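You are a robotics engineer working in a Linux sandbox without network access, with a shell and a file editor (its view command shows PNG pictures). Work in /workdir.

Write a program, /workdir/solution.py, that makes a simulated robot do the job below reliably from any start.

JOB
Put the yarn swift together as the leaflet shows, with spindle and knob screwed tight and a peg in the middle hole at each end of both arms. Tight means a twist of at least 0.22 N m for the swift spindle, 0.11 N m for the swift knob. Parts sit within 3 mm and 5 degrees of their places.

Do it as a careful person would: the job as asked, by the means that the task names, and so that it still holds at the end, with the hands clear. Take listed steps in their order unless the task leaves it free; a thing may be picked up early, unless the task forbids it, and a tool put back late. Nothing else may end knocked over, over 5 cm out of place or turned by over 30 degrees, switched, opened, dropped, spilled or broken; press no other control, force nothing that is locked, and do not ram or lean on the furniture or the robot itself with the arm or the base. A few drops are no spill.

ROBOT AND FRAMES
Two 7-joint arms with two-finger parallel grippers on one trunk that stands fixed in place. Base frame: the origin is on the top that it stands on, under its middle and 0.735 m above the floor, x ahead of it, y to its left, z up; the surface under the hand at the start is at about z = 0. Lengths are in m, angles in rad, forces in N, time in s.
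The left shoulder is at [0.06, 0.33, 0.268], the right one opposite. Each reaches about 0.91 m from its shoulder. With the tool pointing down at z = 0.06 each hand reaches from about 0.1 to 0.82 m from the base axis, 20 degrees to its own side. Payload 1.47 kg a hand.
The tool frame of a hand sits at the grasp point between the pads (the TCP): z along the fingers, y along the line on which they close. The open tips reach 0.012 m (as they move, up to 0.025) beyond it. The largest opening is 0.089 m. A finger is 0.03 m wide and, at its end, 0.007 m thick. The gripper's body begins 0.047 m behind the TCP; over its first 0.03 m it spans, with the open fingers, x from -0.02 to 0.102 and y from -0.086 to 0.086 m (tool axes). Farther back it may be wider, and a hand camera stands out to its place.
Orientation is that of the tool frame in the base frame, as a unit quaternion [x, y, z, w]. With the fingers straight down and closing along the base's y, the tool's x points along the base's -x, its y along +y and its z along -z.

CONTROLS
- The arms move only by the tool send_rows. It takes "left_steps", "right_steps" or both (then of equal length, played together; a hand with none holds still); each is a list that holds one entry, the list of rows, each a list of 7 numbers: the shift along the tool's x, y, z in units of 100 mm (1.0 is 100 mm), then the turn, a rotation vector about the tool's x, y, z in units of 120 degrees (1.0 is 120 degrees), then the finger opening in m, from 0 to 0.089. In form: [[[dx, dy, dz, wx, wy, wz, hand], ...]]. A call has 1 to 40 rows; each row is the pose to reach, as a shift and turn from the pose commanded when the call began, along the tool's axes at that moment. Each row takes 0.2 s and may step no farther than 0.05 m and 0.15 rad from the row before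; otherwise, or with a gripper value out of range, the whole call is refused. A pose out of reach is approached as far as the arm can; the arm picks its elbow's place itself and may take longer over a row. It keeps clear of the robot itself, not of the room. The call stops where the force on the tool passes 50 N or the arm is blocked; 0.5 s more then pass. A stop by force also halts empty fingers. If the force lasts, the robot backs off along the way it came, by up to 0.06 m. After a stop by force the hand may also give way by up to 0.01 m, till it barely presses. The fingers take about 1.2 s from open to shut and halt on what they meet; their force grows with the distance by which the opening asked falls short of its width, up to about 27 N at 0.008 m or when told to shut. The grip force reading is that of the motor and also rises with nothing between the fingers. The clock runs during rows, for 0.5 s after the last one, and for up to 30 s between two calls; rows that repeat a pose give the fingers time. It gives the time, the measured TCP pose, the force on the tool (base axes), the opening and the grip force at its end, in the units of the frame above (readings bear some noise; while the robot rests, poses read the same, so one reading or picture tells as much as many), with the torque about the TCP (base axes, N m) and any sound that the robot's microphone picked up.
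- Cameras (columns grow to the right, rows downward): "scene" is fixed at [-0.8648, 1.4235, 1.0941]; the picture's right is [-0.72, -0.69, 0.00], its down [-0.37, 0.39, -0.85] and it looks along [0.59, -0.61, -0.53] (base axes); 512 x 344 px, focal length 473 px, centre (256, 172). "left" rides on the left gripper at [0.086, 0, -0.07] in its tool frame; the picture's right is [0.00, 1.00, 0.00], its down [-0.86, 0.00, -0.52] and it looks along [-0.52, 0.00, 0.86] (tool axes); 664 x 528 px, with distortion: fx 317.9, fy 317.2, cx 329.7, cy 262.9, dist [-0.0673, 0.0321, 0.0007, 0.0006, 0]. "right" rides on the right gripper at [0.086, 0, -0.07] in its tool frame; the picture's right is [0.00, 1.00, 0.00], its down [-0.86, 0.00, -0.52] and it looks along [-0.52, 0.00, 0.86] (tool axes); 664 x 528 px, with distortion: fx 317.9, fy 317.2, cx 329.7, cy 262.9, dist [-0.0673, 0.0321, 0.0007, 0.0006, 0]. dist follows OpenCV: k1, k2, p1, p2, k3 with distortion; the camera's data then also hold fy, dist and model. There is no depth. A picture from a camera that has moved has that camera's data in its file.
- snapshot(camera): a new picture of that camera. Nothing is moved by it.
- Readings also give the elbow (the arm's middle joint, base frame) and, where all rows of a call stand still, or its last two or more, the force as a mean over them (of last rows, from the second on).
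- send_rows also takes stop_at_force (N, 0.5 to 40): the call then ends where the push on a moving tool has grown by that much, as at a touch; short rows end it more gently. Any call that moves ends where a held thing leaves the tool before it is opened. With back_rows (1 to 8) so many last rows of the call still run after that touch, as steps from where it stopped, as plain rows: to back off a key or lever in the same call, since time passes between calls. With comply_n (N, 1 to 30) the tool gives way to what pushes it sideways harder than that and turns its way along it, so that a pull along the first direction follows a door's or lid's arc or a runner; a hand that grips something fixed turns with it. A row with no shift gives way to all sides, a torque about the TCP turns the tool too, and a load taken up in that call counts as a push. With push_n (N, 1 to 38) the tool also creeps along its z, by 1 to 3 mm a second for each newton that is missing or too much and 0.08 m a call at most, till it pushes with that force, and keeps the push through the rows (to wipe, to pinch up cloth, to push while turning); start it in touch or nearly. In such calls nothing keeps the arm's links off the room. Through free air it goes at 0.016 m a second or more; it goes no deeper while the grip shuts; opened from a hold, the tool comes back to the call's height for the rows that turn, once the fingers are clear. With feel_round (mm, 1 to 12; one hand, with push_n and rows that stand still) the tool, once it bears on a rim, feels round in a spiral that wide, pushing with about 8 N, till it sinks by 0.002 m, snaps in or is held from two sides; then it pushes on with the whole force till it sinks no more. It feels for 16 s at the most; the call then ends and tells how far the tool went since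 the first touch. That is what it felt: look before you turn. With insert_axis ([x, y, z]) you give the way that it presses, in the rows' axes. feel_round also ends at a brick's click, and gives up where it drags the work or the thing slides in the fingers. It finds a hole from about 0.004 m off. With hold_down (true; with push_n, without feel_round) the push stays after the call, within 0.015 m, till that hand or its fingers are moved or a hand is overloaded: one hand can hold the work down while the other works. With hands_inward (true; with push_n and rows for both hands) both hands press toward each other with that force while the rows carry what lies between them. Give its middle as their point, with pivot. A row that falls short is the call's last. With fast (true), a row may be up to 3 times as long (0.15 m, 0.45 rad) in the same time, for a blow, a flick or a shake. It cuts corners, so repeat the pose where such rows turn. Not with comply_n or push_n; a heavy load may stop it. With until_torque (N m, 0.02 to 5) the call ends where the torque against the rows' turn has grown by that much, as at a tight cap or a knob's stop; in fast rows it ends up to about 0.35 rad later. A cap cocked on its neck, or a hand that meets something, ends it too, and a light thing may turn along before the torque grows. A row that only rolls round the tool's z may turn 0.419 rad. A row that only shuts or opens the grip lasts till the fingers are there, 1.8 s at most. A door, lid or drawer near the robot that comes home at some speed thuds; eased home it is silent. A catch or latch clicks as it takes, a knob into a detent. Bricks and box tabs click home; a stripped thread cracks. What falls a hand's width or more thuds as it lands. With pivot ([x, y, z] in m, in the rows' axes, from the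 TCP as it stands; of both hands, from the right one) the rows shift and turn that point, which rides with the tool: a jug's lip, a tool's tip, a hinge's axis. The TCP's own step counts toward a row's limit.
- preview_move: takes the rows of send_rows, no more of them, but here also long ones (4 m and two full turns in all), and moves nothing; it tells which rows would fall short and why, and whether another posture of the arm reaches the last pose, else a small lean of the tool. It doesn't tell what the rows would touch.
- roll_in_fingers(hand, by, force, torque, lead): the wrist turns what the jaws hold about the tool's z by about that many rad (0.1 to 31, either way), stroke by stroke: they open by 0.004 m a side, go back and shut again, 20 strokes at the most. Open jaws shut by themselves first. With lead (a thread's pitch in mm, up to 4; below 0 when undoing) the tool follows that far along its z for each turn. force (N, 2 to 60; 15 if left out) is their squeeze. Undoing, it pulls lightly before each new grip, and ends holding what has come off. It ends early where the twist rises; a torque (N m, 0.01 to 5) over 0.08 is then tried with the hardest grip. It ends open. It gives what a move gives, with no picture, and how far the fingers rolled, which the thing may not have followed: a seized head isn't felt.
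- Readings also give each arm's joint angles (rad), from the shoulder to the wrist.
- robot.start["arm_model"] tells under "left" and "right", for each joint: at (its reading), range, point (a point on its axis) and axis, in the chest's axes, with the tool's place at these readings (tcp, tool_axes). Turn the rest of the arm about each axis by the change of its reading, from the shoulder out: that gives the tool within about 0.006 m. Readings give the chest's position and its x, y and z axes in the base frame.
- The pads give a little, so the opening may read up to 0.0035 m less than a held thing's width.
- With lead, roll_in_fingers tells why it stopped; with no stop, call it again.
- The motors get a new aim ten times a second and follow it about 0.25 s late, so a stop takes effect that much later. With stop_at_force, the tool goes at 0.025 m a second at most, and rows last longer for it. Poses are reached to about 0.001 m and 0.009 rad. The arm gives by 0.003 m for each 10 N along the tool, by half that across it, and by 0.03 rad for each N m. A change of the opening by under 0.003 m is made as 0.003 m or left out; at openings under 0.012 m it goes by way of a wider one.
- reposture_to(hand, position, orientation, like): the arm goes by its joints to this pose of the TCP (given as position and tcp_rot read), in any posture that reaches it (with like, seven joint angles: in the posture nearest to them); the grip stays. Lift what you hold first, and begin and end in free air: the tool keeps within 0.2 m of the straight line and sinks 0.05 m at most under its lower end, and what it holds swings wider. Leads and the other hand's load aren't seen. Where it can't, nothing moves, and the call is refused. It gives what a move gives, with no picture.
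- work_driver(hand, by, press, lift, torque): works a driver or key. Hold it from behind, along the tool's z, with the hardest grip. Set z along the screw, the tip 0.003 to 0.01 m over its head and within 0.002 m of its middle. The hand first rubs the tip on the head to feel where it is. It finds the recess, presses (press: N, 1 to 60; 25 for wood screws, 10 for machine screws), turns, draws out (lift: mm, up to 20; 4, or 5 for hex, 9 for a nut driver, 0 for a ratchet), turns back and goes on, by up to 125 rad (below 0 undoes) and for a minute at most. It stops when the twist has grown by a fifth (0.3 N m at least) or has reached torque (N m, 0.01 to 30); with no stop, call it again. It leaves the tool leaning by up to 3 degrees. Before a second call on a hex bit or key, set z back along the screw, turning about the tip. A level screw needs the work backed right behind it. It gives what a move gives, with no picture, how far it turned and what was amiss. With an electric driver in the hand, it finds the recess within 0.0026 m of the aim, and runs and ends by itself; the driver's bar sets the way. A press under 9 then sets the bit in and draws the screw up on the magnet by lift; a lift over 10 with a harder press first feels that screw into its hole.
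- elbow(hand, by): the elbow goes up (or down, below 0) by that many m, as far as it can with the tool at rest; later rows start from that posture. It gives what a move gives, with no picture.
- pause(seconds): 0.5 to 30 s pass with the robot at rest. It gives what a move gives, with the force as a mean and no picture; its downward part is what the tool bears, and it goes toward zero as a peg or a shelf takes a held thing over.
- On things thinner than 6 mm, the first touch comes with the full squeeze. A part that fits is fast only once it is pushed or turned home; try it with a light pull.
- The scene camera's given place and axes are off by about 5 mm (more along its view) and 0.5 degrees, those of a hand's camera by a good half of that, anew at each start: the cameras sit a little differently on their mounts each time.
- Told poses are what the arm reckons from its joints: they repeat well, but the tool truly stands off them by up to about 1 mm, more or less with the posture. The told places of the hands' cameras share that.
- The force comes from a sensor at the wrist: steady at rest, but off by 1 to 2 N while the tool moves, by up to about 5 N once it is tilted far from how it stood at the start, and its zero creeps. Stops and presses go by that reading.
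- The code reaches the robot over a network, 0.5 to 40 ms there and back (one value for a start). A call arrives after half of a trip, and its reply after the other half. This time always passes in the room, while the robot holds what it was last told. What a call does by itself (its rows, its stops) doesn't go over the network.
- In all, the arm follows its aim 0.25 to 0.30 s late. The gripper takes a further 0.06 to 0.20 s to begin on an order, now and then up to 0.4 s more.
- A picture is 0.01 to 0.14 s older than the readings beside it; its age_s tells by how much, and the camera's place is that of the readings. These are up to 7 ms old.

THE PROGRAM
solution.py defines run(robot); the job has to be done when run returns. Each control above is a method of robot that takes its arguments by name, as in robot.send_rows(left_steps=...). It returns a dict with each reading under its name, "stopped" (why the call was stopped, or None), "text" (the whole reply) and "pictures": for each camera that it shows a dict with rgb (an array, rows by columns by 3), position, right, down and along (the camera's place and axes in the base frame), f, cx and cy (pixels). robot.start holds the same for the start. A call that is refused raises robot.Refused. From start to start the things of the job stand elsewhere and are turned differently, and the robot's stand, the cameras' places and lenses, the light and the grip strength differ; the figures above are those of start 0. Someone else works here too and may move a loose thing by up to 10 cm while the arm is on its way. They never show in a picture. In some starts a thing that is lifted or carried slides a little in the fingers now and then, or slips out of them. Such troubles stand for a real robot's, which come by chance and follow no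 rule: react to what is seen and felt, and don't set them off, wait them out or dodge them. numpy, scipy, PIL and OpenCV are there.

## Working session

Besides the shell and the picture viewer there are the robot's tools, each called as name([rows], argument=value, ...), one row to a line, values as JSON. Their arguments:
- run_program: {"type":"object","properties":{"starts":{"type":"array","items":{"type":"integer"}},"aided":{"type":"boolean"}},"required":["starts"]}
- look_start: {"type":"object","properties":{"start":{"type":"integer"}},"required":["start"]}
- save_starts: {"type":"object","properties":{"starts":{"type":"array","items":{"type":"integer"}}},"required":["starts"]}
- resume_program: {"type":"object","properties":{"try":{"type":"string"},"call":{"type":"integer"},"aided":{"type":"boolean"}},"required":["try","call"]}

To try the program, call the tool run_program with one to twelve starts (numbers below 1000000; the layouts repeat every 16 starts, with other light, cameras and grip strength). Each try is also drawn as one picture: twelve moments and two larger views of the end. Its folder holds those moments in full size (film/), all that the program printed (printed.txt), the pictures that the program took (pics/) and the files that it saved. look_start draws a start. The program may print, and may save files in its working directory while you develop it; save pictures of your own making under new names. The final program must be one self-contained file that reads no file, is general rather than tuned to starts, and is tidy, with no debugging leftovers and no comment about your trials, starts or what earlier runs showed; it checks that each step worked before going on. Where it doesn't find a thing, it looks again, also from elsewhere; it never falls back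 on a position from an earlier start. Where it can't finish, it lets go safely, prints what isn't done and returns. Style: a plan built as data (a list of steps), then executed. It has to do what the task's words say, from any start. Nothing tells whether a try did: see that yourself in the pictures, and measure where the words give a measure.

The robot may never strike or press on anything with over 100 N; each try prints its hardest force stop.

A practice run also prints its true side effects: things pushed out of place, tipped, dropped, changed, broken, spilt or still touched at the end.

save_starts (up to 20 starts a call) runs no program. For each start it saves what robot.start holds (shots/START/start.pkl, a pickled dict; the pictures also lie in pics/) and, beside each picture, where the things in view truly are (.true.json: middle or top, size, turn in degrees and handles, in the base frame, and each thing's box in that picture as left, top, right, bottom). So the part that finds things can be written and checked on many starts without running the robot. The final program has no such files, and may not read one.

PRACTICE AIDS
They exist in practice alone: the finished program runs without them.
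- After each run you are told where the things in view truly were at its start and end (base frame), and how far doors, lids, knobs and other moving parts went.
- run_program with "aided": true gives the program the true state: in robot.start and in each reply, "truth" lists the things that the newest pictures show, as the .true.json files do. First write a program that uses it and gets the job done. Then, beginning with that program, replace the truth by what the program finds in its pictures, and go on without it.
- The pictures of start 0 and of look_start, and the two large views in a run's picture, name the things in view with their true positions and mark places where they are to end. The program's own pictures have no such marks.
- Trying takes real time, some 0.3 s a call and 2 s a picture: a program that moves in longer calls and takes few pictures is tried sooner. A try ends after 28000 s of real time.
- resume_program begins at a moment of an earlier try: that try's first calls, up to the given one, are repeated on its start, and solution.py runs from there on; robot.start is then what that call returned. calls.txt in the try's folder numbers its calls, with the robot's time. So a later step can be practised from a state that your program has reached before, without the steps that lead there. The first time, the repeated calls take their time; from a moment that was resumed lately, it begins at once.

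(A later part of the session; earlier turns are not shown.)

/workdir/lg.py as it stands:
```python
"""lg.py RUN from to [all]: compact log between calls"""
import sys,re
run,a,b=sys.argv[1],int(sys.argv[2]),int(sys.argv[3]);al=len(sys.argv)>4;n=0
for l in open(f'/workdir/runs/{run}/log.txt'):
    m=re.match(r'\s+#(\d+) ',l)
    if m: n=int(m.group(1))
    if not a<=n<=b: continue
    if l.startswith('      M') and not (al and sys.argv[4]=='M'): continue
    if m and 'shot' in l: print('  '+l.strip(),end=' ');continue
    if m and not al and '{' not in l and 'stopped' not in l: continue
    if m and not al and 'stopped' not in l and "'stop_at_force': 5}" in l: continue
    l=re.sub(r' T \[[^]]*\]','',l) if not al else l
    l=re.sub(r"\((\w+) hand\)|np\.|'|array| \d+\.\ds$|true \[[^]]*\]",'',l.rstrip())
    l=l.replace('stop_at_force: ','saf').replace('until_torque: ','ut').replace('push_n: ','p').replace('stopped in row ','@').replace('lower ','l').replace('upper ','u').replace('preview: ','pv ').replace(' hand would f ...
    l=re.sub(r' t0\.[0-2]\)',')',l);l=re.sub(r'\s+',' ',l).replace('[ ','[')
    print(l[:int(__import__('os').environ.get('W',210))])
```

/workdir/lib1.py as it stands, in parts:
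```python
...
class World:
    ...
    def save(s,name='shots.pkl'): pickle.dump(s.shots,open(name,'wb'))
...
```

View /workdir/runs/020_start28/film.png

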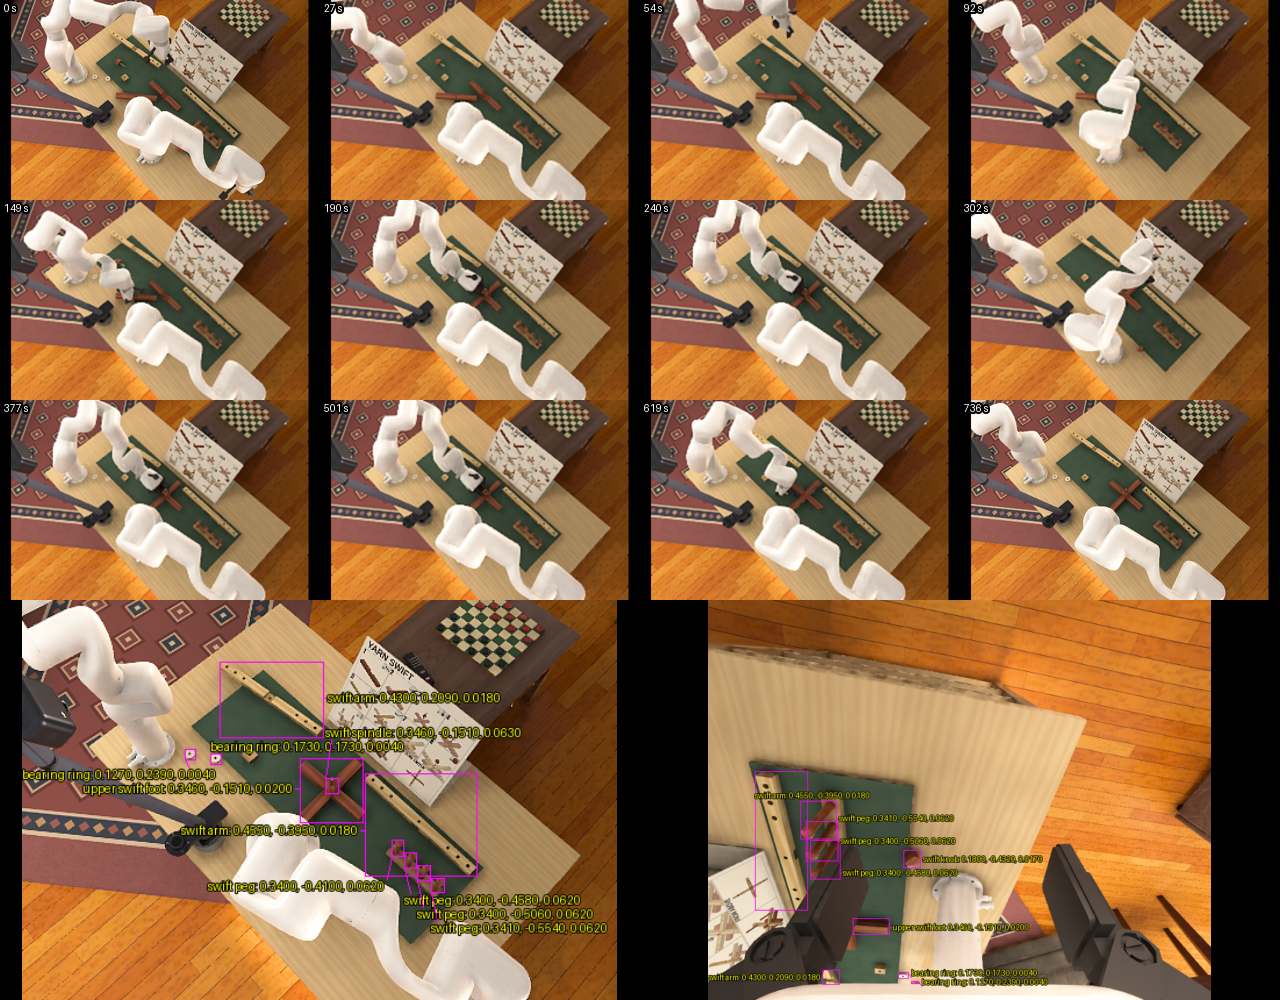

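```bash
cd /workdir && W=190 python lg.py 020_start17 46 135 | grep -v "^ pv" | cut -c1-190; grep -c preview runs/020_start17/log.txt; grep -B3 -A2 "slipped" runs/020_start17/log.txt | cut -c1-260 | head -24
```

```text
  #46 shot 17 right  calibrate (right, [0.1, -3.7, 1.0, -1.8, 1.8, 4.0], q0.93)
 search (lfoot, (q0.99, (340.2 -50.0 9.0 y90.1), err [0.2 0. -0. ] y-90 t0))
 search (ufoot, (q0.97, (349.3 376.1 7.9 y65.1 t1.2), err [0.3 0.3 -0.1] y65 t1))
 search (larm, (q0.99, (455.4 195.3 9.1 y90.1), err [0.4 0.3 0.1] y-90 t0))
 search (uarm, (q1.00, (455.4 -294.5 9.1 y90.1), err [0.4 0.5 0.1] y-90 t180))
 search (peg 1, (q0.94, (340.2 -310.1 27.0 y-0.2), err [0.2 -0.1 -0.3] y-90 t0))
 search (peg 2, (q0.93, (340.2 -357.9 27.0 y0.4), err [0.2 0.1 -0.3] y-90 t0))
 search (peg 3, (q0.94, (340.3 -454.2 27.0 y-2.5), err [0.3 -0.2 -0.3] y-90 t0))
 search (peg 4, (q0.87, (340.2 -406.0 27.0 y0.4), err [0.1 -0. -0.3] y-90 t0))
 search (spindle, (q1.00, (232.0 115.0 26.0 y-44.0 t90.0), err [-0.3 0.1 -0. ] y-78 t90))
 search (knob, (q0.95, (244.6 -331.0 9.0 y0.5), err [0.6 0. -0. ] y-78 t0))
 search (lring, (q0.98, (244.7 327.1 9.0 y0.4), err [-0.3 0.1 0. ] y41 t0))
 search (uring, (q1.00, (179.3 333.6 4.5 y-0.6 t20.5), err [-0.1 -0.4 -0.8] y-132 t21))
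 search (block, (q0.97, (249.4 201.1 9.0 y0.6), ))
=== STEP 1 call 46
=== put ufoot
 choose_grasp (ufoot, left, [0.274, 0.045, 0.037, -2.05, -0.021, 0.003], 0.05, True_)
  #52 shot 18 left  locate (ufoot, q1.00, (350.1 376.7 8.2 y65.1 t1.5), err [1. 1. 0.2] y65 t1)
 choose_grasp (ufoot, left, [0.274, 0.047, 0.037, -2.052, -0.024, -0.01], 0.05, True_)
  #56 shot 19 left  close_on (ufoot, sh0.94, (349.7 376.5 7.8 y65.2 t1.7), err [-0.4 0.9 -0.2] y65 t1, grip, (38.1 -0.0 28.4 y0.0 t179.6))
 #58 157s send l n7 [334.3 342.8 57. ] w0.0 F [0.1 0. 0.1] @7 : the held thing left the tool; the commanded pose is now the measured one
 !! the ufoot slipped out of the left hand
  #64 shot 20 right   #66 shot 21 right  sight_swift (sh1.00, [(lfoot, 1.00, (339.6 -49.7 9.0 y90.1))], err [-0.4 0.3 -0. ] y-90 t0)
=== STEP 1r1 call 66
=== put ufoot
  #70 shot 22 left   #72 shot 23 left  search (ufoot, (q0.96, (350.3 375.7 9.0 y65.2), err [0.3 0.7 1. ] y66 t1))
 choose_grasp (ufoot, left, [0.275, 0.041, 0.037, -2.044, -0.001, 0.0], 0.05, True_)
  #76 shot 24 left  locate (ufoot, q1.00, (350.5 375.9 7.9 y65.5 t0.9), err [0.6 1. -0.1] y66 t1)
 choose_grasp (ufoot, left, [0.275, 0.042, 0.036, -2.041, -0.013, 0.008], 0.05, True_)
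  #80 shot 25 left  close_on (ufoot, sh0.94, (350.5 375.5 7.8 y65.5 t1.2), err [-0.4 0.7 -0.2] y66 t1, grip, (37.2 0.0 27.8 y0.0 t179.5))
  #85 shot 26 left  sight_load (sh0.82 q0.82, grip, (37.6 0.4 28.2 y0.0 t179.7), err [0.5 0. -0. ] y0 t1)
 sight_swift (sh0.92, [(lfoot, 0.92, (340.5 -50.6 9.0 y90.1))], err [0.5 -0.6 -0. ] y-90 t0)
 #87 216s send l n29 {saf3} [303.4 -50.5 36.8] w31.9 F [-0.1 -0.4 0.1] @29 : TOUCH
 feel_in (True, over floor -0.3, free, ([0. , -0.2, -1.1]))
  #91 shot 27 left  sight_swift (sh0.96, [(lfoot, 0.94, (340.5 -50.5 9.0 y90.0))], err [0.5 -0.5 -0. ] y-90 t0)
 in_place (ufoot, True, sh1.00, d0.6, (341.0 -50.4 9.3 y0.0 t0.3), err [0.9 -0.4 0.3] y0 t0)
=== STEP 2 call 91
=== put spindle
 choose_grasp (spindle, left, [0.278, -0.952, 0.04, -4.528, 0.246, 0.046], 0.052, True_)
  #96 shot 28 left  locate (spindle, q0.91, (234.1 111.8 26.1 y-44.7 t90.0), err [-0.3 -0.9 0.1] y-44 t90)
 choose_grasp (spindle, left, [0.281, -0.953, 0.04, -4.54, 0.246, 0.043], 0.052, True_)
  #100 shot 29 left  close_on (spindle, sh0.97, (233.8 111.8 26.1 y-42.2 t90.1), err [-0.6 -0.9 0.1] y-44 t90, grip, (-11.5 -0.0 16.7 y-8.1 t104.3))
 #104 238s send l n20 [251.1 66.9 92.4] w0.0 F [-0.4 -0.7 -0.2] @6 : the held thing left the tool; the commanded pose is now the measured one
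 !! the spindle slipped out of the left hand
  #111 shot 30 right   #113 shot 31 right  sight_swift (sh0.99, [(lfoot, 1.00, (339.8 -50.2 9.0 y90.1))], err [-0.2 -0.2 -0. ] y-90 t0)
=== STEP 2r1 call 113
=== put spindle
  #118 shot 32 left   #120 shot 33 left  search (spindle, (q0.99, (250.9 79.2 31.2 y62.3 t105.2), err [0.1 -0.4 -0.7] y-46 t106))
 choose_grasp (spindle, left, [0.32, -0.966, 0.042, -4.37, 0.235, 0.084], 0.052, True_)
  #124 shot 34 left  locate (spindle, q1.00, (249.3 76.7 35.1 y62.7 t111.1), err [-1. -2.2 0.7] y-46 t106)
 choose_grasp (spindle, left, [0.321, -0.973, 0.044, -4.364, 0.235, 0.085], 0.052, True_)
  #128 shot 35 left  close_on (spindle, sh0.82, (248.7 76.3 34.6 y62.5 t111.1), err [-1.7 -2.5 1.1] y-46 t105, grip, (-11.9 0.0 13.4 y154.9 t83.4))
 !! no hand has a free way to the place of the spindle
 ! set_down no hand has a free way to set the spindle down
 ! set_down no hand has a free way to set the spindle down
 ! set_down no hand has a free way to set the spindle down
 #131 297s send l n22 {saf3} [240. 64.9 44.6] w33.1 F [-0.2 0.1 0.6] @9 : TOUCH
=== STEP 17 call 135
0
      #57 156s send l n1  [334.1 342.3  36.8] w31.9 F [-0.2 -0.1  0.2] T [ 0.07 -0.05  0.03] 
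    close_on ('upper foot', 'sh0.94', '(349.7 376.5 7.8 y65.2 t1.7)', 'err [-0.4  0.9 -0.2] true [0.35, 0.376, 0.019] y65 t1', 'grip', '(38.1 -0.0 28.4 y0.0 t179.6)') 0.3s
      #58 157s send l n7  [334.3 342.8  57. ] w0.0 F [0.1 0.  0.1] T [0.02 0.01 0.02] stopped in row 7 (left hand): the held thing left the tool; the commanded pose is now the measured one
  !! the upper foot slipped out of the left hand
      #59 159s send l n1  [334.3 342.8  56.9] w14.1 F [ 0.1 -0.3  0.1] T [0.06 0.   0.03] 
      #60 160s send l n5  [334.1 342.8 106.7] w14.1 F [ 0.  -0.2 -0.3] T [ 0.05 -0.03  0.02] 
--
    close_on ('spindle', 'sh0.97', '(233.8 111.8 26.1 y-42.2 t90.1)', 'err [-0.6 -0.9  0.1] true [0.216, 0.094, 0.026] y-44 t90', 'grip', '(-11.5 -0.0 16.7 y-8.1 t104.3)') 0.1s
      #102 236s send l n7  [223.3 100.6  59.2] w33.1 F [ 0.1 -0.3 -0.8] T [ 0.09 -0.01  0.03] 
      #104 238s send l n20  [251.1  66.9  92.4] w0.0 F [-0.4 -0.7 -0.2] T [ 0.11 -0.08  0.02] stopped in row 6 (left hand): the held thing left the tool; the commanded pose is now the measured one
  !! the spindle slipped out of the left hand
      #105 239s send l n1  [251.1  67.1  92.4] w14.1 F [-0.1 -0.1 -0.3] T [ 0.03 -0.04  0.02] 
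      #106 241s send l n5  [251.5  66.8 142.7] w14.1 F [ 0.  -0.4 -0.3] T [ 0.06 -0.02  0.02] 
```

```bash
cd /workdir && for r in 18 19 20 24 30; do echo "-- $r"; grep -E "=== STEP (12|13|14|15|16|17)" runs/020_start$r/log.txt | tr '\n' ' ' | sed 's/=== STEP//g'; echo; done; a=$(grep -E "=== STEP 12 " runs/020_start19/log.txt | awk '{print $5}'); W=200 python lg.py 020_start19 $a 600 | grep -v "^ pv\|choose_grasp\|locate\|close_on" | sed -E 's/\(lfoot, [^)]*\)\), //; s/, err \[[^]]*\] y-?[0-9]+ t0\)$//'
```

```text
-- 18
 12 call 348  13 call 376  14 call 402  15 call 428  15r1 call 477  15r2 call 526  15r3 call 561  17 call 562 
-- 19
 12 call 387  13 call 408  14 call 429  15 call 449  15r1 call 476  15r2 call 482  15r3 call 488  17 call 492 
-- 20
 12 call 412  13 call 433  14 call 455  15 call 475  15r1 call 512  15r2 call 530  15r3 call 534  17 call 536 
-- 24
 12 call 516  13 call 537  14 call 559  14r1 call 612  14r2 call 667  15 call 696  16 call 738  17 call 765 
-- 30
 12 call 358  13 call 380  14 call 400  15 call 423  16 call 446  17 call 451 
=== STEP 12 call 387
=== put peg 1
  #401 shot 61 right  sight_load (sh0.86 q0.86, grip, (0.9 0.1 83.2 y-12.3 t179.6)
 sight_swift (sh0.88, [(larm, 0.96, (339.1 -49.0 63.4 y92.1)), (uarm, 0.89, (339.1 -49.0 63.4 y2.0))]
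 #403 907s send r n23 {saf2.5} [332.6 95.2 162.9] w19.6 F [-0.5 0.1 0.9]
 slip_in (True, over floor 0.1, free, ([-0.2, 0.2, 0.5]))
  #408 shot 62 right  sight_swift (sh0.85, [(larm, 0.96, (339.1 -49.3 63.4 y92.3)), (uarm, 0.86, (339.1 -49.3 63.4 y2.3))]
 in_place (peg 1, True, sh1.00, d0.4, (333.7 95.6 81.4 y17.3 t0.3)
=== STEP 13 call 408
=== put peg 2
  #422 shot 65 right  sight_load (sh0.86 q0.86, grip, (0.2 0.7 82.6 y-24.5 t179.5)
 sight_swift (sh0.94, [(larm, 0.97, (339.5 -49.7 63.4 y92.3)), (uarm, 0.93, (339.5 -49.7 63.4 y2.2))]
 #424 941s send r n23 {saf2.5} [345.2 -194.2 162.1] w19.2 F [-0.5 0.4 0.8]
 slip_in (True, over floor 0.0, free, ([0. , 0.1, 0. ]))
  #429 shot 66 right  sight_swift (sh0.93, [(larm, 0.98, (339.5 -49.3 63.4 y92.4)), (uarm, 0.93, (339.5 -49.3 63.4 y2.2))]
 in_place (peg 2, True, sh1.00, d0.9, (346.2 -193.8 81.4 y32.4)
=== STEP 14 call 429
=== put peg 3
  #442 shot 69 right  sight_load (sh0.82 q0.82, grip, (-0.5 0.5 82.6 y2.5 t179.7), err [0.4 0.7 -0. ] y4 t1)
 sight_swift (sh0.87, [(larm, 0.97, (339.0 -49.5 63.4 y92.2)), (uarm, 0.86, (339.0 -49.5 63.4 y2.3))]
 #444 973s send r n23 {saf2.5} [483.4 -43.7 162.3] w19.6 F [-0.3 0.2 0.6]
 slip_in (True, over floor 0.4, free, ([-0.3, 0.2, 0.1]))
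  #449 shot 70 right  sight_swift (sh0.86, [(larm, 0.95, (339.2 -49.2 63.4 y92.2)), (uarm, 0.83, (339.2 -49.2 63.4 y2.1))]
 in_place (peg 3, True, sh0.98, d1.0, (483.1 -43.7 81.4 y92.2)
=== STEP 15 call 449
=== put peg 4
  #463 shot 73 right  sight_load (sh0.80 q0.80, grip, (-0.4 0.3 82.7 y4.3 t179.8)
 sight_swift (sh0.83, [(larm, 0.84, (338.9 -49.3 63.4 y92.2)), (uarm, 0.90, (338.9 -49.3 63.4 y2.1))]
 #465 1007s send r n23 {saf2.5} [194.6 -53.8 162.6] w19.6 F [-0.1 0.3 0.7]
 slip_in (True, over floor -0.1, free, ([-0.5, 0.1, 0.7]))
  #470 shot 74 right  sight_swift (sh0.81, [(larm, 0.84, (336.3 -48.8 63.4 y86.0)), (uarm, 0.85, (336.3 -48.8 63.4 y-2.8))]
 in_place (peg 4, False, sh0.05, d1.1, (192.5 -41.5 81.4 y87.2 t1.0), err [-41.9 -75.4 97.1] y-74 t90)
  #472 shot 75 right  !! the right hand has no clear way
  #474 shot 76 right   #476 shot 77 right  sight_swift (sh0.88, [(larm, 0.83, (336.7 -48.8 63.4 y86.1)), (uarm, 0.91, (336.7 -48.8 63.4 y-3.4))]
=== STEP 15r1 call 476
=== put peg 4
  #478 shot 78 right  !! the right hand has no clear way
  #480 shot 79 right   #482 shot 80 right  sight_swift (sh0.88, [(larm, 0.83, (336.7 -48.6 63.4 y86.1)), (uarm, 0.90, (336.7 -48.6 63.4 y-3.4))]
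=== STEP 15r2 call 482
=== put peg 4
  #484 shot 81 right  !! the right hand has no clear way
  #486 shot 82 right   #488 shot 83 right  sight_swift (sh0.88, [(larm, 0.84, (336.9 -48.8 63.4 y86.1)), (uarm, 0.90, (336.9 -48.8 63.4 y-3.4))]
=== STEP 15r3 call 488
=== put peg 4
  #490 shot 84 right   #492 shot 85 right  sight_swift (sh0.90, [(larm, 0.94, (336.6 -49.1 63.4 y86.0)), (uarm, 0.88, (336.6 -49.1 63.4 y-3.4))]
 in_place (peg 4, False, sh0.00, d0.0, (191.9 -40.6 81.4 y86.6), err [-43.1 -74.6 97.2] y-74 t90)
 !! the peg 4 is not seen in its place
=== STEP 17 call 492
```

```bash
cd /workdir && W=200 python lg.py 020_start19 463 470 all | grep "#"; python sh.py 020_start19 73 74
```

```text
  #463 shot 73 right  sight_load (sh0.80 q0.80, grip, (-0.4 0.3 82.7 y4.3 t179.8), err [-0.2 0.8 -0.1] y7 t0)
 #464 1002s send r n5 [194.4 -54.3 184.5] w19.6 F [-0.2 0.3 0.3] T [-0.04 -0.02 -0.02]
 #465 1007s send r n23 {saf2.5} [194.6 -53.8 162.6] w19.6 F [-0.1 0.3 0.7] T [-0.06 -0.01 -0.01]
 #466 1008s send r n3 [194.5 -53.9 164. ] w19.6 F [-0.3 0.1 0.4] T [-0.01 -0.03 -0.01]
 #467 1009s send r n2 [194.5 -54. 163.9] w19.6 F [-0.6 0. 0.6] T [0. -0.07 0. ]
 #468 1010s send r n1 [194.5 -54. 163.8] w33.6 F [-0.3 0.3 0.4] T [-0.04 -0.04 -0.01]
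 #469 1012s send r n5 [194.5 -54.1 214. ] w33.6 F [-0.4 0.1 0.6] T [-0.01 -0.05 -0.01]
  #470 shot 74 right  sight_swift (sh0.81, [(lfoot, 0.77, (336.3 -48.8 9.0 y92.3)), (larm, 0.84, (336.3 -48.8 63.4 y86.0)), (uarm, 0.85, (336.3 -48.8 63.4 y-2.8))], err [-0.7 0.2 -0. ] y-87 t0)
```

View /workdir/pics/a.png

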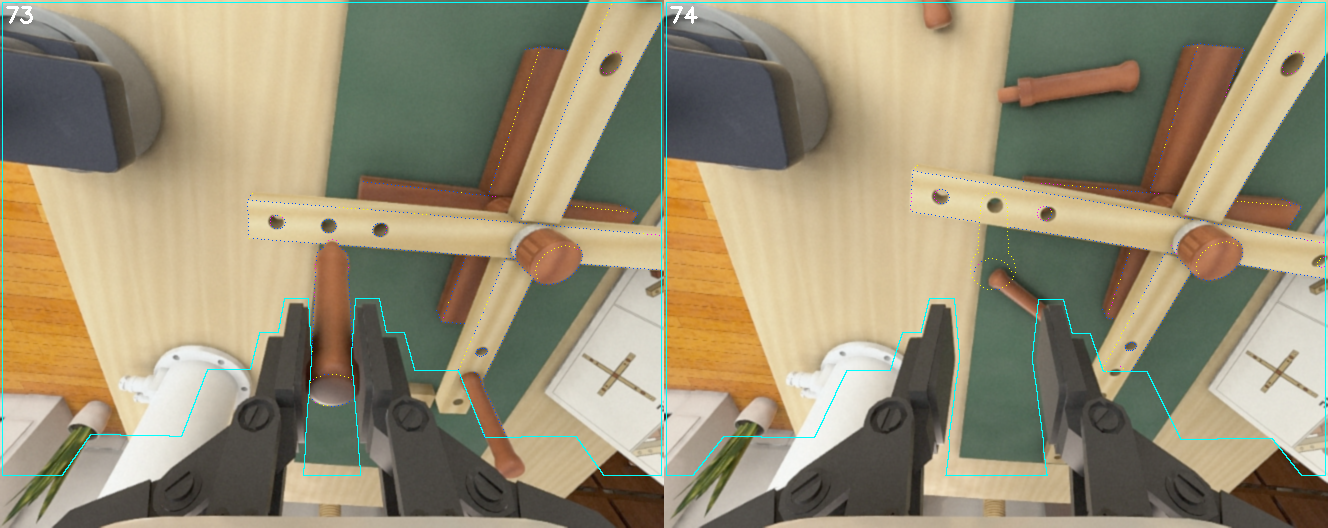

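```bash
cd /workdir && for x in "20 412 500" "18 348 480" "24 516 765"; do set -- $x; echo "--- $1"; W=220 python lg.py 020_start$1 $2 $3 | grep -E "===.*put|saf2.5|in_place|sight_swift|sight_load|!!" | sed -E 's/\(lfoot, [^)]*\)\), //; s/\(larm, [^)]*\)\), //; s/, err \[[^]]*\] y-?[0-9]+ t0\)$//; s/sight_swift/sw/; s/sight_load/ld/; s/ send . n2. \{saf2.5\}//; s/grip, //' | tr '\n' ' ' | sed 's/=== put/\n/g; s/ #[0-9]* shot/\n   s/g' | cut -c1-330 | head -34; done
```

```text
--- 20

 peg 1  
   s 69 left  ld (sh0.74 q0.74, (-0.1 0.8 83.6 y-61.1 t179.1), err [1.3 0.4 -0.2] y-31 t1)  sw (sh0.80, [(uarm, 0.88, (343.0 50.0 63.4 y0.4))]  #428 966s [341. 194.9 162.7] w19.2 F [-0.7 0.2 0.1]  
   s 70 left  sw (sh0.78, [(uarm, 0.87, (343.2 50.4 63.4 y0.5))]  in_place (peg 1, True, sh0.97, d0.6, (342.3 195.0 81.4 y60.6) 
 peg 2  
   s 73 right  ld (sh0.81 q0.81, (0.9 0.3 82.9 y13.6 t179.7)  sw (sh0.91, [(uarm, 0.95, (343.3 48.8 63.4 y-0.1))]  #450 1006s [344.4 -96.3 162.6] w19.6 F [-0.1 0.2 0. ]  
   s 74 right  sw (sh0.88, [(uarm, 0.96, (343.4 49.0 63.4 y-0.2))]  in_place (peg 2, True, sh1.00, d1.3, (344.8 -96.7 81.4 y-14.9) 
 peg 3  
   s 77 right  ld (sh0.68 q0.68, (0.1 -0.1 83.3 y-0.2 t179.1)  sw (sh0.88, [(uarm, 0.89, (343.1 48.9 63.4 y-0.0))]  #470 1039s [487.9 50.3 162.9] w19.6 F [-0.1 -0.3 -0.1]  
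   s 78 right  sw (sh0.89, [(uarm, 0.89, (343.3 49.0 63.4 y-0.4))]  in_place (peg 3, True, sh0.95, d1.0, (487.9 49.1 81.4 y89.6 t0.5) 
 peg 4  
   s 81 right  ld (sh0.75 q0.75, (-1.8 -0.1 87.7 y-2.3 t177.1), err [1.1 -0.5 -3.9] y-3 t1)  sw (sh0.88, [(uarm, 0.89, (343.0 48.7 63.4 y-0.3))]  #490 1073s [198.8 47.9 171. ] w19.6 F [-0.4 -0.4 0.8] @21 : TOUCH  
   s 82 right  ld (sh0.68 q0.68, (-1.9 -0.5 87.7 y-2.3 t176.7), err [1.2 0.1 -4.6] y-3 t3)  sw (sh0.88, [(uarm, 0.91, (342.9 48.4 63.4 y-0.4))]  #496 1086s [197.9 45.9 166.3] w19.6 F [-0.1 -0.4 -0.6] 
--- 18

 peg 1  
   s 55 left  ld (sh0.72 q0.72, (1.3 -0.1 83.3 y-57.5 t179.8), err [1.7 0.1 0.4] y-27 t1)  sw (sh0.86, [(uarm, 0.90, (300.1 195.8 63.4 y179.8))]  #365 855s [299.9 341.4 171. ] w19.2 F [-0.2 1. 0.6] @19 : TOUCH  
   s 56 left  ld (sh0.83 q0.83, (1.4 0.2 83.0 y-57.5 t179.6)  sw (sh0.84, [(uarm, 0.89, (300.1 195.3 63.4 y179.6))]  #371 866s [299.4 340.9 162.5] w19.2 F [-0.2 0.3 -0.1]  
   s 57 left  sw (sh0.85, [(uarm, 0.93, (299.7 195.4 63.4 y180.0))]  in_place (peg 1, True, sh1.00, d0.9, (300.1 341.1 81.4 y60.0 t0.4) 
 peg 2  
   s 60 left  ld (sh0.50 q0.50, (0.7 3.2 83.2 y-61.4 t175.0), err [3.6 -0.3 -2.7] y-31 t3)  sw (sh0.87, [(uarm, 0.92, (300.6 195.7 63.4 y-179.7))]  #391 901s [293.9 51.6 168.2] w19.2 F [-0.3 0.3 1. ] @20 : TOUCH  
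   s 61 left  ld (sh0.59 q0.59, (0.4 3.3 83.2 y-61.4 t174.8), err [3.9 -0.4 -2.4] y-31 t5)  sw (sh0.89, [(uarm, 0.92, (300.5 196.3 63.4 y-179.4))]  #397 913s [293.4 51.9 163. ] w19.2 F [-0.1 0.1 0. ]  
   s 62 left  sw (sh0.86, [(uarm, 0.93, (301.9 196.3 63.4 y-176.6))]  in_place (peg 2, True, sh0.89, d0.2, (310.5 51.4 81.4 y63.4 t0.3) 
 peg 3  
   s 65 left  ld (sh0.84 q0.84, (20.3 -0.4 80.8 y-1.3 t166.0)  sw (sh0.80, [(uarm, 0.92, (300.7 195.9 63.4 y-176.8))]  #417 946s [155.5 187.3 170. ] w19.5 F [0.1 -0.2 -0.5] @17 : TOUCH  
   s 66 left  ld (sh0.81 q0.81, (19.4 -0.3 80.9 y-1.3 t166.7)  sw (sh0.82, [(uarm, 0.92, (300.7 196.0 63.4 y-176.7))]  #423 958s [155.5 188.9 162.6] w19.5 F [0.6 -0.1 -0.1]  
   s 67 left  sw (sh0.79, [(uarm, 0.83, (300.9 195.7 63.4 y-176.8))]  in_place (peg 3, True, sh0.96, d0.7, (155.5 187.0 81.4 y-71.8 t0.4) 
 peg 4  
   s 70 left  ld (sh0.74 q0.74, (-0.5 -0.2 83.3 y-58.7 t179.4)  sw (sh0.87, [(uarm, 0.91, (301.0 196.6 63.4 y-176.7))]  #443 989s [447.1 205.5 179.8] w19.2 F [0. 0.1 -0.6] @7 : TOUCH  
   s 71 left  ld (sh0.61 q0.61, (-0.4 0.3 83.2 y-58.7 t179.6), err [0.7 -0.3 0.6] y-115 t1)  sw (sh0.86, [(uarm, 0.90, (301.1 196.6 63.4 y-176.7))]  #449 1001s [446.8 206.4 164.6] w19.2 F [-0.2 0. -0.3] @23 : TOUCH  
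   s 72 left  ld (sh0.63 q0.63, (-0.3 0.6 83.0 y-58.7 t179.5), err [0.4 -0.3 -0.3] y-116 t1)  sw (sh0.88, [(uarm, 0.93, (300.9 196.8 63.4 y-176.6))]  #455 1014s [446.8 205.3 164.3] w19.2 F [0.1 -0.1 0. ] @22 : TOUCH  
   s 73 left  ld (sh0.59 q0.59, (-0.0 0.5 83.1 y-58.7 t179.3), err [1. -0.6 0.7] y-115 t1)  sw (sh0.87, [(uarm, 0.93, (301.3 196.6 63.4 y-176.6))]  #461 1026s [446.3 207.6 164.4] w19.2 F [0.2 0. 0.1] @23 : TOUCH  
   s 74 left  ld (sh0.60 q0.60, (0.5 0.8 82.8 y-58.7 t179.5), err [1.3 -1.2 0.4] y-115 t1)  sw (sh0.88, [(uarm, 0.94, (300.9 196.6 63.4 y-176.4))]  #467 1036s [446.5 204.7 180.1] w19.2 F [0.4 0. -0.2] @7 : TOUCH  !! the peg 4 does not go into its place  
   s 76 left  
   s 77 left  sw (sh0.83, [(uarm, 0.76, (301.5 195.8 63.4 y-176.5))] 
 peg 4 
--- 24

 peg 1  
   s 76 left  ld (sh0.69 q0.69, (-0.3 -0.1 83.0 y-60.9 t179.8), err [0.8 -0.7 0.4] y-12 t1)  sw (sh0.85, [(uarm, 0.76, (358.0 94.8 63.4 y18.4))]  #532 1215s [312.1 232.2 162.4] w19.1 F [0.2 -0.5 0.6]  
   s 77 left  sw (sh0.87, [(uarm, 0.82, (358.0 94.8 63.4 y18.7))]  in_place (peg 1, True, sh0.94, d0.8, (312.2 232.2 81.4 y78.7 t0.4) 
 peg 2  
   s 80 right  ld (sh0.89 q0.89, (0.1 -0.2 83.1 y14.2 t179.7)  sw (sh0.82, [(uarm, 0.83, (357.1 95.2 63.4 y21.1))]  #554 1256s [404. -42.9 162.8] w19.6 F [0.1 -0.2 0.5]  
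   s 81 right  sw (sh0.82, [(uarm, 0.87, (357.2 95.2 63.4 y21.1))]  in_place (peg 2, True, sh0.97, d1.2, (404.9 -42.8 81.4 y3.8 t0.4) 
 peg 3  
   s 84 left  ld (sh0.82 q0.82, (1.5 0.2 83.2 y-61.1 t179.9)  sw (sh0.87, [(uarm, 0.82, (357.8 94.5 63.4 y20.5))]  #578 1303s [494.9 147.3 183.4] w19.1 F [0.4 -0.5 0.9] @4 : TOUCH  
   s 85 left  ld (sh0.83 q0.83, (0.1 0.0 83.2 y-61.1 t179.3)  sw (sh0.88, [(uarm, 0.85, (357.7 94.7 63.4 y20.7))]  #584 1310s [493.8 148.2 182.7] w19.1 F [0.1 -0.5 0.6] @5 : TOUCH  
   s 86 left  ld (sh0.86 q0.86, (-0.4 0.1 83.2 y-61.1 t179.0), err [-0.1 -1.2 -0.1] y-101 t1)  sw (sh0.89, [(uarm, 0.86, (357.6 94.6 63.4 y20.7))]  #590 1318s [494.1 146.5 181.9] w19.1 F [0.2 -0.5 0.3] @6 : TOUCH  
   s 87 left  ld (sh0.82 q0.82, (-0.9 0.5 83.3 y-61.1 t179.0), err [0.1 -0.8 -0.9] y-101 t1)  sw (sh0.90, [(uarm, 0.86, (357.6 94.6 63.4 y20.8))]  #596 1326s [493.1 148.6 181.5] w19.1 F [0.3 -0.4 0.7] @6 : TOUCH  
   s 88 left  ld (sh0.81 q0.81, (-1.3 0.4 83.3 y-61.1 t178.7), err [0.1 -0.8 -0.3] y-100 t1)  sw (sh0.89, [(uarm, 0.89, (357.6 94.6 63.4 y20.9))]  #602 1334s [494.6 145.6 181.1] w19.1 F [0.4 -0.5 0.6] @7 : TOUCH  !! the peg 3 does not go into its place  
   s 90 left  
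   s 91 left  sw (sh0.89, [(uarm, 0.87, (358.0 93.7 63.4 y21.0))] 
 peg 3  
   s 94 right  ld (sh0.80 q0.80, (-19.7 -0.4 81.2 y-60.1 t167.1)  sw (sh0.83, [(uarm, 0.69, (357.5 94.9 63.4 y20.6))]  #630 1398s [493.3 147. 165.9] w19.6 F [-0.4 0.2 0.2] @23 : TOUCH  
   s 95 right  ld (sh0.73 q0.73, (-19.0 -0.3 81.6 y-60.1 t167.7)  sw (sh0.80, [(uarm, 0.66, (357.5 95.1 63.4 y20.6))]  #636 1410s [492.6 147.2 165.4] w19.6 F [-0.2 0.2 0.3] @23 : TOUCH  
   s 96 right  ld (sh0.74 q0.74, (-17.9 -0.9 81.8 y-60.0 t168.4), err [0.1 0.2 -0.6] y66 t1)  sw (sh0.85, [(uarm, 0.74, (357.2 94.9 63.4 y20.6))]  #642 1423s [492.4 148.8 165.2] w19.6 F [-0.4 0.2 0.3] @23 : TOUCH  
   s 97 right  ld (sh0.80 q0.80, (-17.2 -1.0 82.0 y-59.9 t168.8), err [-0.5 0.1 -0.5] y66 t1)  sw (sh0.88, [(uarm, 0.78, (357.2 95.2 63.4 y20.8))]  #648 1432s [492.2 146.6 180.8] w19.6 F [-0.3 0.3 0.2] @7 : TOUCH  
   s 98 right  ld (sh0.78 q0.78, (-17.7 -1.1 81.9 y-59.9 t168.5), err [-0.5 -0.3 -0.4] y66 t1)  sw (sh0.87, [(uarm, 0.78, (356.9 94.6 63.4 y21.0))]  #654 1440s [492. 149.9 179.1] w19.6 F [-0.2 0. -0.1] @9 : TOUCH  !! the peg 3 does not go into its place  
   s 100 left  
   s 101 left  sw (sh0.90, [(uarm, 0.92, (357.4 93.8 63.4 y21.2))] 
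 peg 3  
   s 104 right  ld (sh0.69 q0.69, (-19.0 -0.1 81.0 y-62.8 t166.7)  sw (sh0.89, [(uarm, 0.82, (357.1 95.1 63.4 y21.1))]  #685 1506s [492.8 147.5 164.2] w19.1 F [-0.4 0.1 0.3] @23 : TOUCH  
   s 105 right  ld (sh0.74 q0.74, (-18.4 -0.4 81.2 y-62.8 t167.2), err [-0.6 -0.3 0.4] y52 t1)  sw (sh0.90, [(uarm, 0.88, (357.0 95.2 63.4 y21.2))]  #691 1519s [492.6 146.8 164.1] w19.1 F [-0.8 -0.3 1.6]  
   s 106 right  sw (sh0.87, [(uarm, 0.81, (357.0 94.9 63.4 y21.3))]  in_place (peg 3, True, sh0.91, d0.5, (492.0 148.1 81.4 y141.4 t0.8) 
 peg 4  
   s 112 right  ld (sh0.56 q0.56, (-49.0 0.0 23.4 y-24.3 t98.2), err [-2.3 5.3 -2.1] y112 t6)  sw (sh0.75, [(uarm, 0.74, (357.4 94.8 63.4 y21.3))]  #721 1592s [227.2 27. 137.8] w15.6 F [-0.3 1.1 0.6] @18 : TOUCH  
   s 113 right  ld (sh0.57 q0.57, (-48.8 -0.2 23.7 y-23.6 t98.5), err [-1.7 5.3 -2.2] y112 t7)  sw (sh0.76, [(uarm, 0.74, (358.1 94.9 63.4 y21.3))]  #727 1603s [227.5 25.7 137.6] w15.6 F [-0.7 0.7 1.1] @19 : TOUCH  
   s 114 right  ld (sh0.70 q0.70, (-49.0 0.0 13.3 y-76.5 t90.9), err [-0.2 -0.6 -1.3] y112 t7)  sw (sh0.78, [(uarm, 0.88, (358.1 94.9 63.4 y21.3))]  #733 1615s [225.6 30.9 128.6] w15.6 F [-0.5 0.8 -1.3]  
   s 115 right  sw (sh0.89, [(uarm, 0.91, (357.7 94.3 63.4 y21.3))]  in_place (peg 4, True, sh0.80, d0.5, (222.2 41.3 81.4 y111.3)  
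   s 116 left  
   s 117 left  sw (sh0.88, [(uarm, 0.87, (358.2 94.3 63.4 y21.3))]  
```

```bash
cd /workdir && W=200 python lg.py 020_start20 494 501 all | grep "#" | cut -c1-130; python sh.py 020_start20 82 83 84 85; python -c "
from PIL import Image
im=Image.open('/workdir/pics/a.png');im.resize((im.width*3//4,im.height*3//4)).save('/workdir/pics/a.png')"
```

```text
  #494 shot 82 right  sight_load (sh0.68 q0.68, grip, (-1.9 -0.5 87.7 y-2.3 t176.7), err [1.2 0.1 -4.6] y-3 t3)
 #495 1081s send r n5 [197.6 46.1 189.2] w19.6 F [-0.7 0.1 -0.3] T [-0.05 -0.11 -0.01]
 #496 1086s send r n23 {saf2.5} [197.9 45.9 166.3] w19.6 F [-0.1 -0.4 -0.6] T [0.03 -0.03 0. ]
 #497 1087s send r n3 [198. 46. 168.4] w19.6 F [0.1 -0.7 -0.4] T [0.06 -0.03 0.01]
 #498 1088s send r n2 [198.3 46. 169.2] w19.6 F [-0.3 -0.4 -0.3] T [0.03 -0.06 0. ]
 #499 1089s send r n1 [198.4 46.1 169.1] w33.5 F [-0.7 -0.2 -0.4] T [-0.01 -0.09 0. ]
 #500 1091s send r n5 [197.3 45.7 219.2] w33.5 F [0.1 -0.2 -0.5] T [0. 0.02 0. ]
  #501 shot 83 right  sight_swift (sh0.84, [(lfoot, 0.98, (341.1 51.7 9.0 y91.4)), (larm, 0.78, (341.1 51.7 63.4 y51.3)), (uarm, 0
```

View /workdir/pics/a.png

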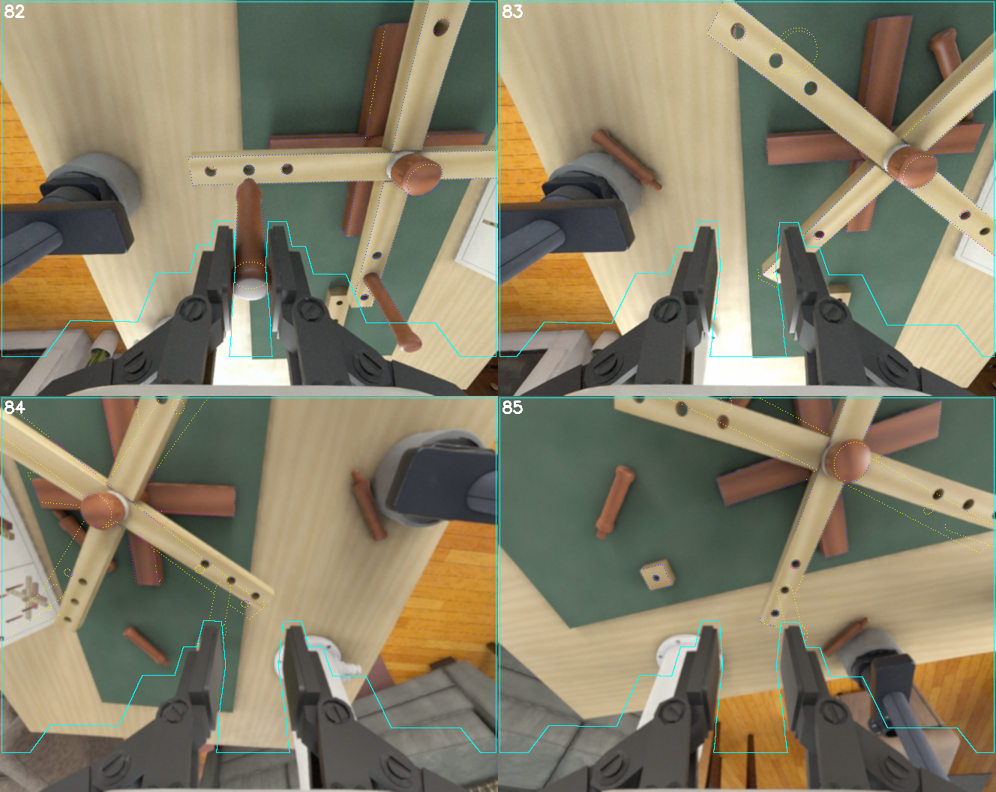

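```bash
cd /workdir && W=220 python lg.py 020_start18 467 562 | grep -v "^ pv" | sed -E 's/\(lfoot, [^)]*\)\), //; s/\(larm, [^)]*\)\), //; s/, err \[[^]]*\] y-?[0-9]+ t0\)$//; s/sight_swift/sw/; s/sight_load/ld/; s/grip, //' | grep -v "slip_in" | cut -c1-170 | head -60; python sh.py 020_start18 70 71 72 74 76 77; python -c "
from PIL import Image
im=Image.open('/workdir/pics/a.png');im.resize((im.width*2//3,im.height*2//3)).save('/workdir/pics/a.png')"
```

```text
 #467 1036s send l n22 {saf2.5} [446.5 204.7 180.1] w19.2 F [0.4 0. -0.2] @7 : TOUCH
 !! the peg 4 does not go into its place
 #470 1046s send l n16 {saf3} [291.7 -204.3 110.1] w19.2 F [0.5 -0.3 0.1] @15 : TOUCH
  #473 shot 75 left  locate (peg 4, q0.97, (291.2 -204.5 27.0 y-5.1)
 set_down 
  #475 shot 76 left   #477 shot 77 left  sw (sh0.83, [(uarm, 0.76, (301.5 195.8 63.4 y-176.5))]
=== STEP 15r1 call 477
=== put peg 4
 choose_grasp (peg 4, left, [0.582, -1.163, 0.11, -3.026, 0.0, 0.0], 0.038, True_)
  #481 shot 78 left  locate (peg 4, q0.98, (291.2 -204.6 27.0 y-4.1)
 choose_grasp (peg 4, left, [0.582, -1.163, 0.11, -3.026, 0.0, 0.0], 0.038, True_)
  #485 shot 79 left  close_on (peg 4, sh0.87, (291.7 -205.1 27.0 y-4.1), err [1.7 -1.1 -0.2] y-90 t0, (1.1 -0.0 83.3 y-56.0 t179.4))
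  #490 shot 80 left  ld (sh0.68 q0.68, (0.8 0.1 83.5 y-56.0 t179.8)
 sw (sh0.88, [(uarm, 0.92, (300.9 196.5 63.4 y-176.4))]
 #492 1086s send l n22 {saf2.5} [446.3 206.3 164.4] w19.2 F [0. -0.1 0.3] @22 : TOUCH
  #496 shot 81 left  ld (sh0.72 q0.72, (0.6 0.1 83.5 y-56.0 t180.0), err [1.2 -0.2 0. ] y-113 t1)
 sw (sh0.88, [(uarm, 0.93, (301.2 196.5 63.4 y-176.4))]
 #498 1099s send l n22 {saf2.5} [445.7 207.2 164.2] w19.2 F [0. 0.1 0. ] @22 : TOUCH
  #502 shot 82 left  ld (sh0.69 q0.69, (0.5 0.3 83.4 y-56.0 t179.9), err [0.7 -0.1 0.3] y-113 t1)
 sw (sh0.88, [(uarm, 0.93, (301.0 196.7 63.4 y-176.2))]
 #504 1109s send l n22 {saf2.5} [446.2 205.7 179.9] w19.2 F [0.1 0.3 -0.5] @7 : TOUCH
  #508 shot 83 left  ld (sh0.67 q0.67, (0.7 0.1 83.5 y-56.0 t179.8), err [1.4 -1. 0.1] y-112 t1)
 sw (sh0.88, [(uarm, 0.93, (301.4 196.5 63.4 y-176.3))]
 #510 1118s send l n23 {saf2.5} [446.2 207.6 178.7] w19.2 F [0.1 -0.2 -0.2] @10 : TOUCH
  #514 shot 84 left  ld (sh0.67 q0.67, (0.7 0.6 83.3 y-56.0 t179.7), err [0.8 -0.5 0.5] y-112 t1)
 sw (sh0.87, [(uarm, 0.93, (300.7 196.8 63.4 y-176.1))]
 #516 1128s send l n23 {saf2.5} [446.8 205.9 179. ] w19.2 F [0. 0.1 -0.2] @8 : TOUCH
 !! the peg 4 does not go into its place
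 #519 1136s send l n18 {saf3} [290.5 -204.5 124.8] w19.2 F [0.1 -0.2 0.2] @9 : TOUCH
  #522 shot 85 left  search (peg 4, (q0.91, (298.0 -294.9 10.0 y-78.7 t90.0), err [0.1 4.7 -1. ] y102 t89))
 locate (peg 4, q0.91, (298.0 -294.9 10.0 y-78.7 t90.0), err [0.1 4.7 -1. ] y102 t89)
 set_down 
  #524 shot 86 left   #526 shot 87 left  sw (sh0.83, [(uarm, 0.76, (301.5 196.0 63.4 y-176.3))]
=== STEP 15r2 call 526
=== put peg 4
 choose_grasp (peg 4, right, [0.294, 0.155, 0.029, -3.104, -0.009, 0.25], 0.029, True_)
  #531 shot 88 right  search (peg 4, None)
  #533 shot 89 right   #535 shot 90 right  search (peg 4, None)
  #538 shot 91 left   #540 shot 92 left   #542 shot 93 left   #544 shot 94 left   #548 shot 95 right   #550 shot 96 right   #552 shot 97 right   #554 shot 98 right  searc
 locate (peg 4, q0.96, (262.8 238.0 19.0 y48.4 t90.0), err [2.8 -2. -0. ] y-131 t90)
 ! choose_grasp no hand has a free way to the peg 4
 !! no hand has a free way to the peg 4
  #559 shot 99 left   #561 shot 100 left  sw (sh0.84, [(uarm, 0.78, (301.5 195.7 63.4 y-176.3))]
=== STEP 15r3 call 561
=== put peg 4
 ! choose_grasp no hand has a free way to the peg 4
 !! no hand has a free way to the peg 4
=== STEP 17 call 562
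```

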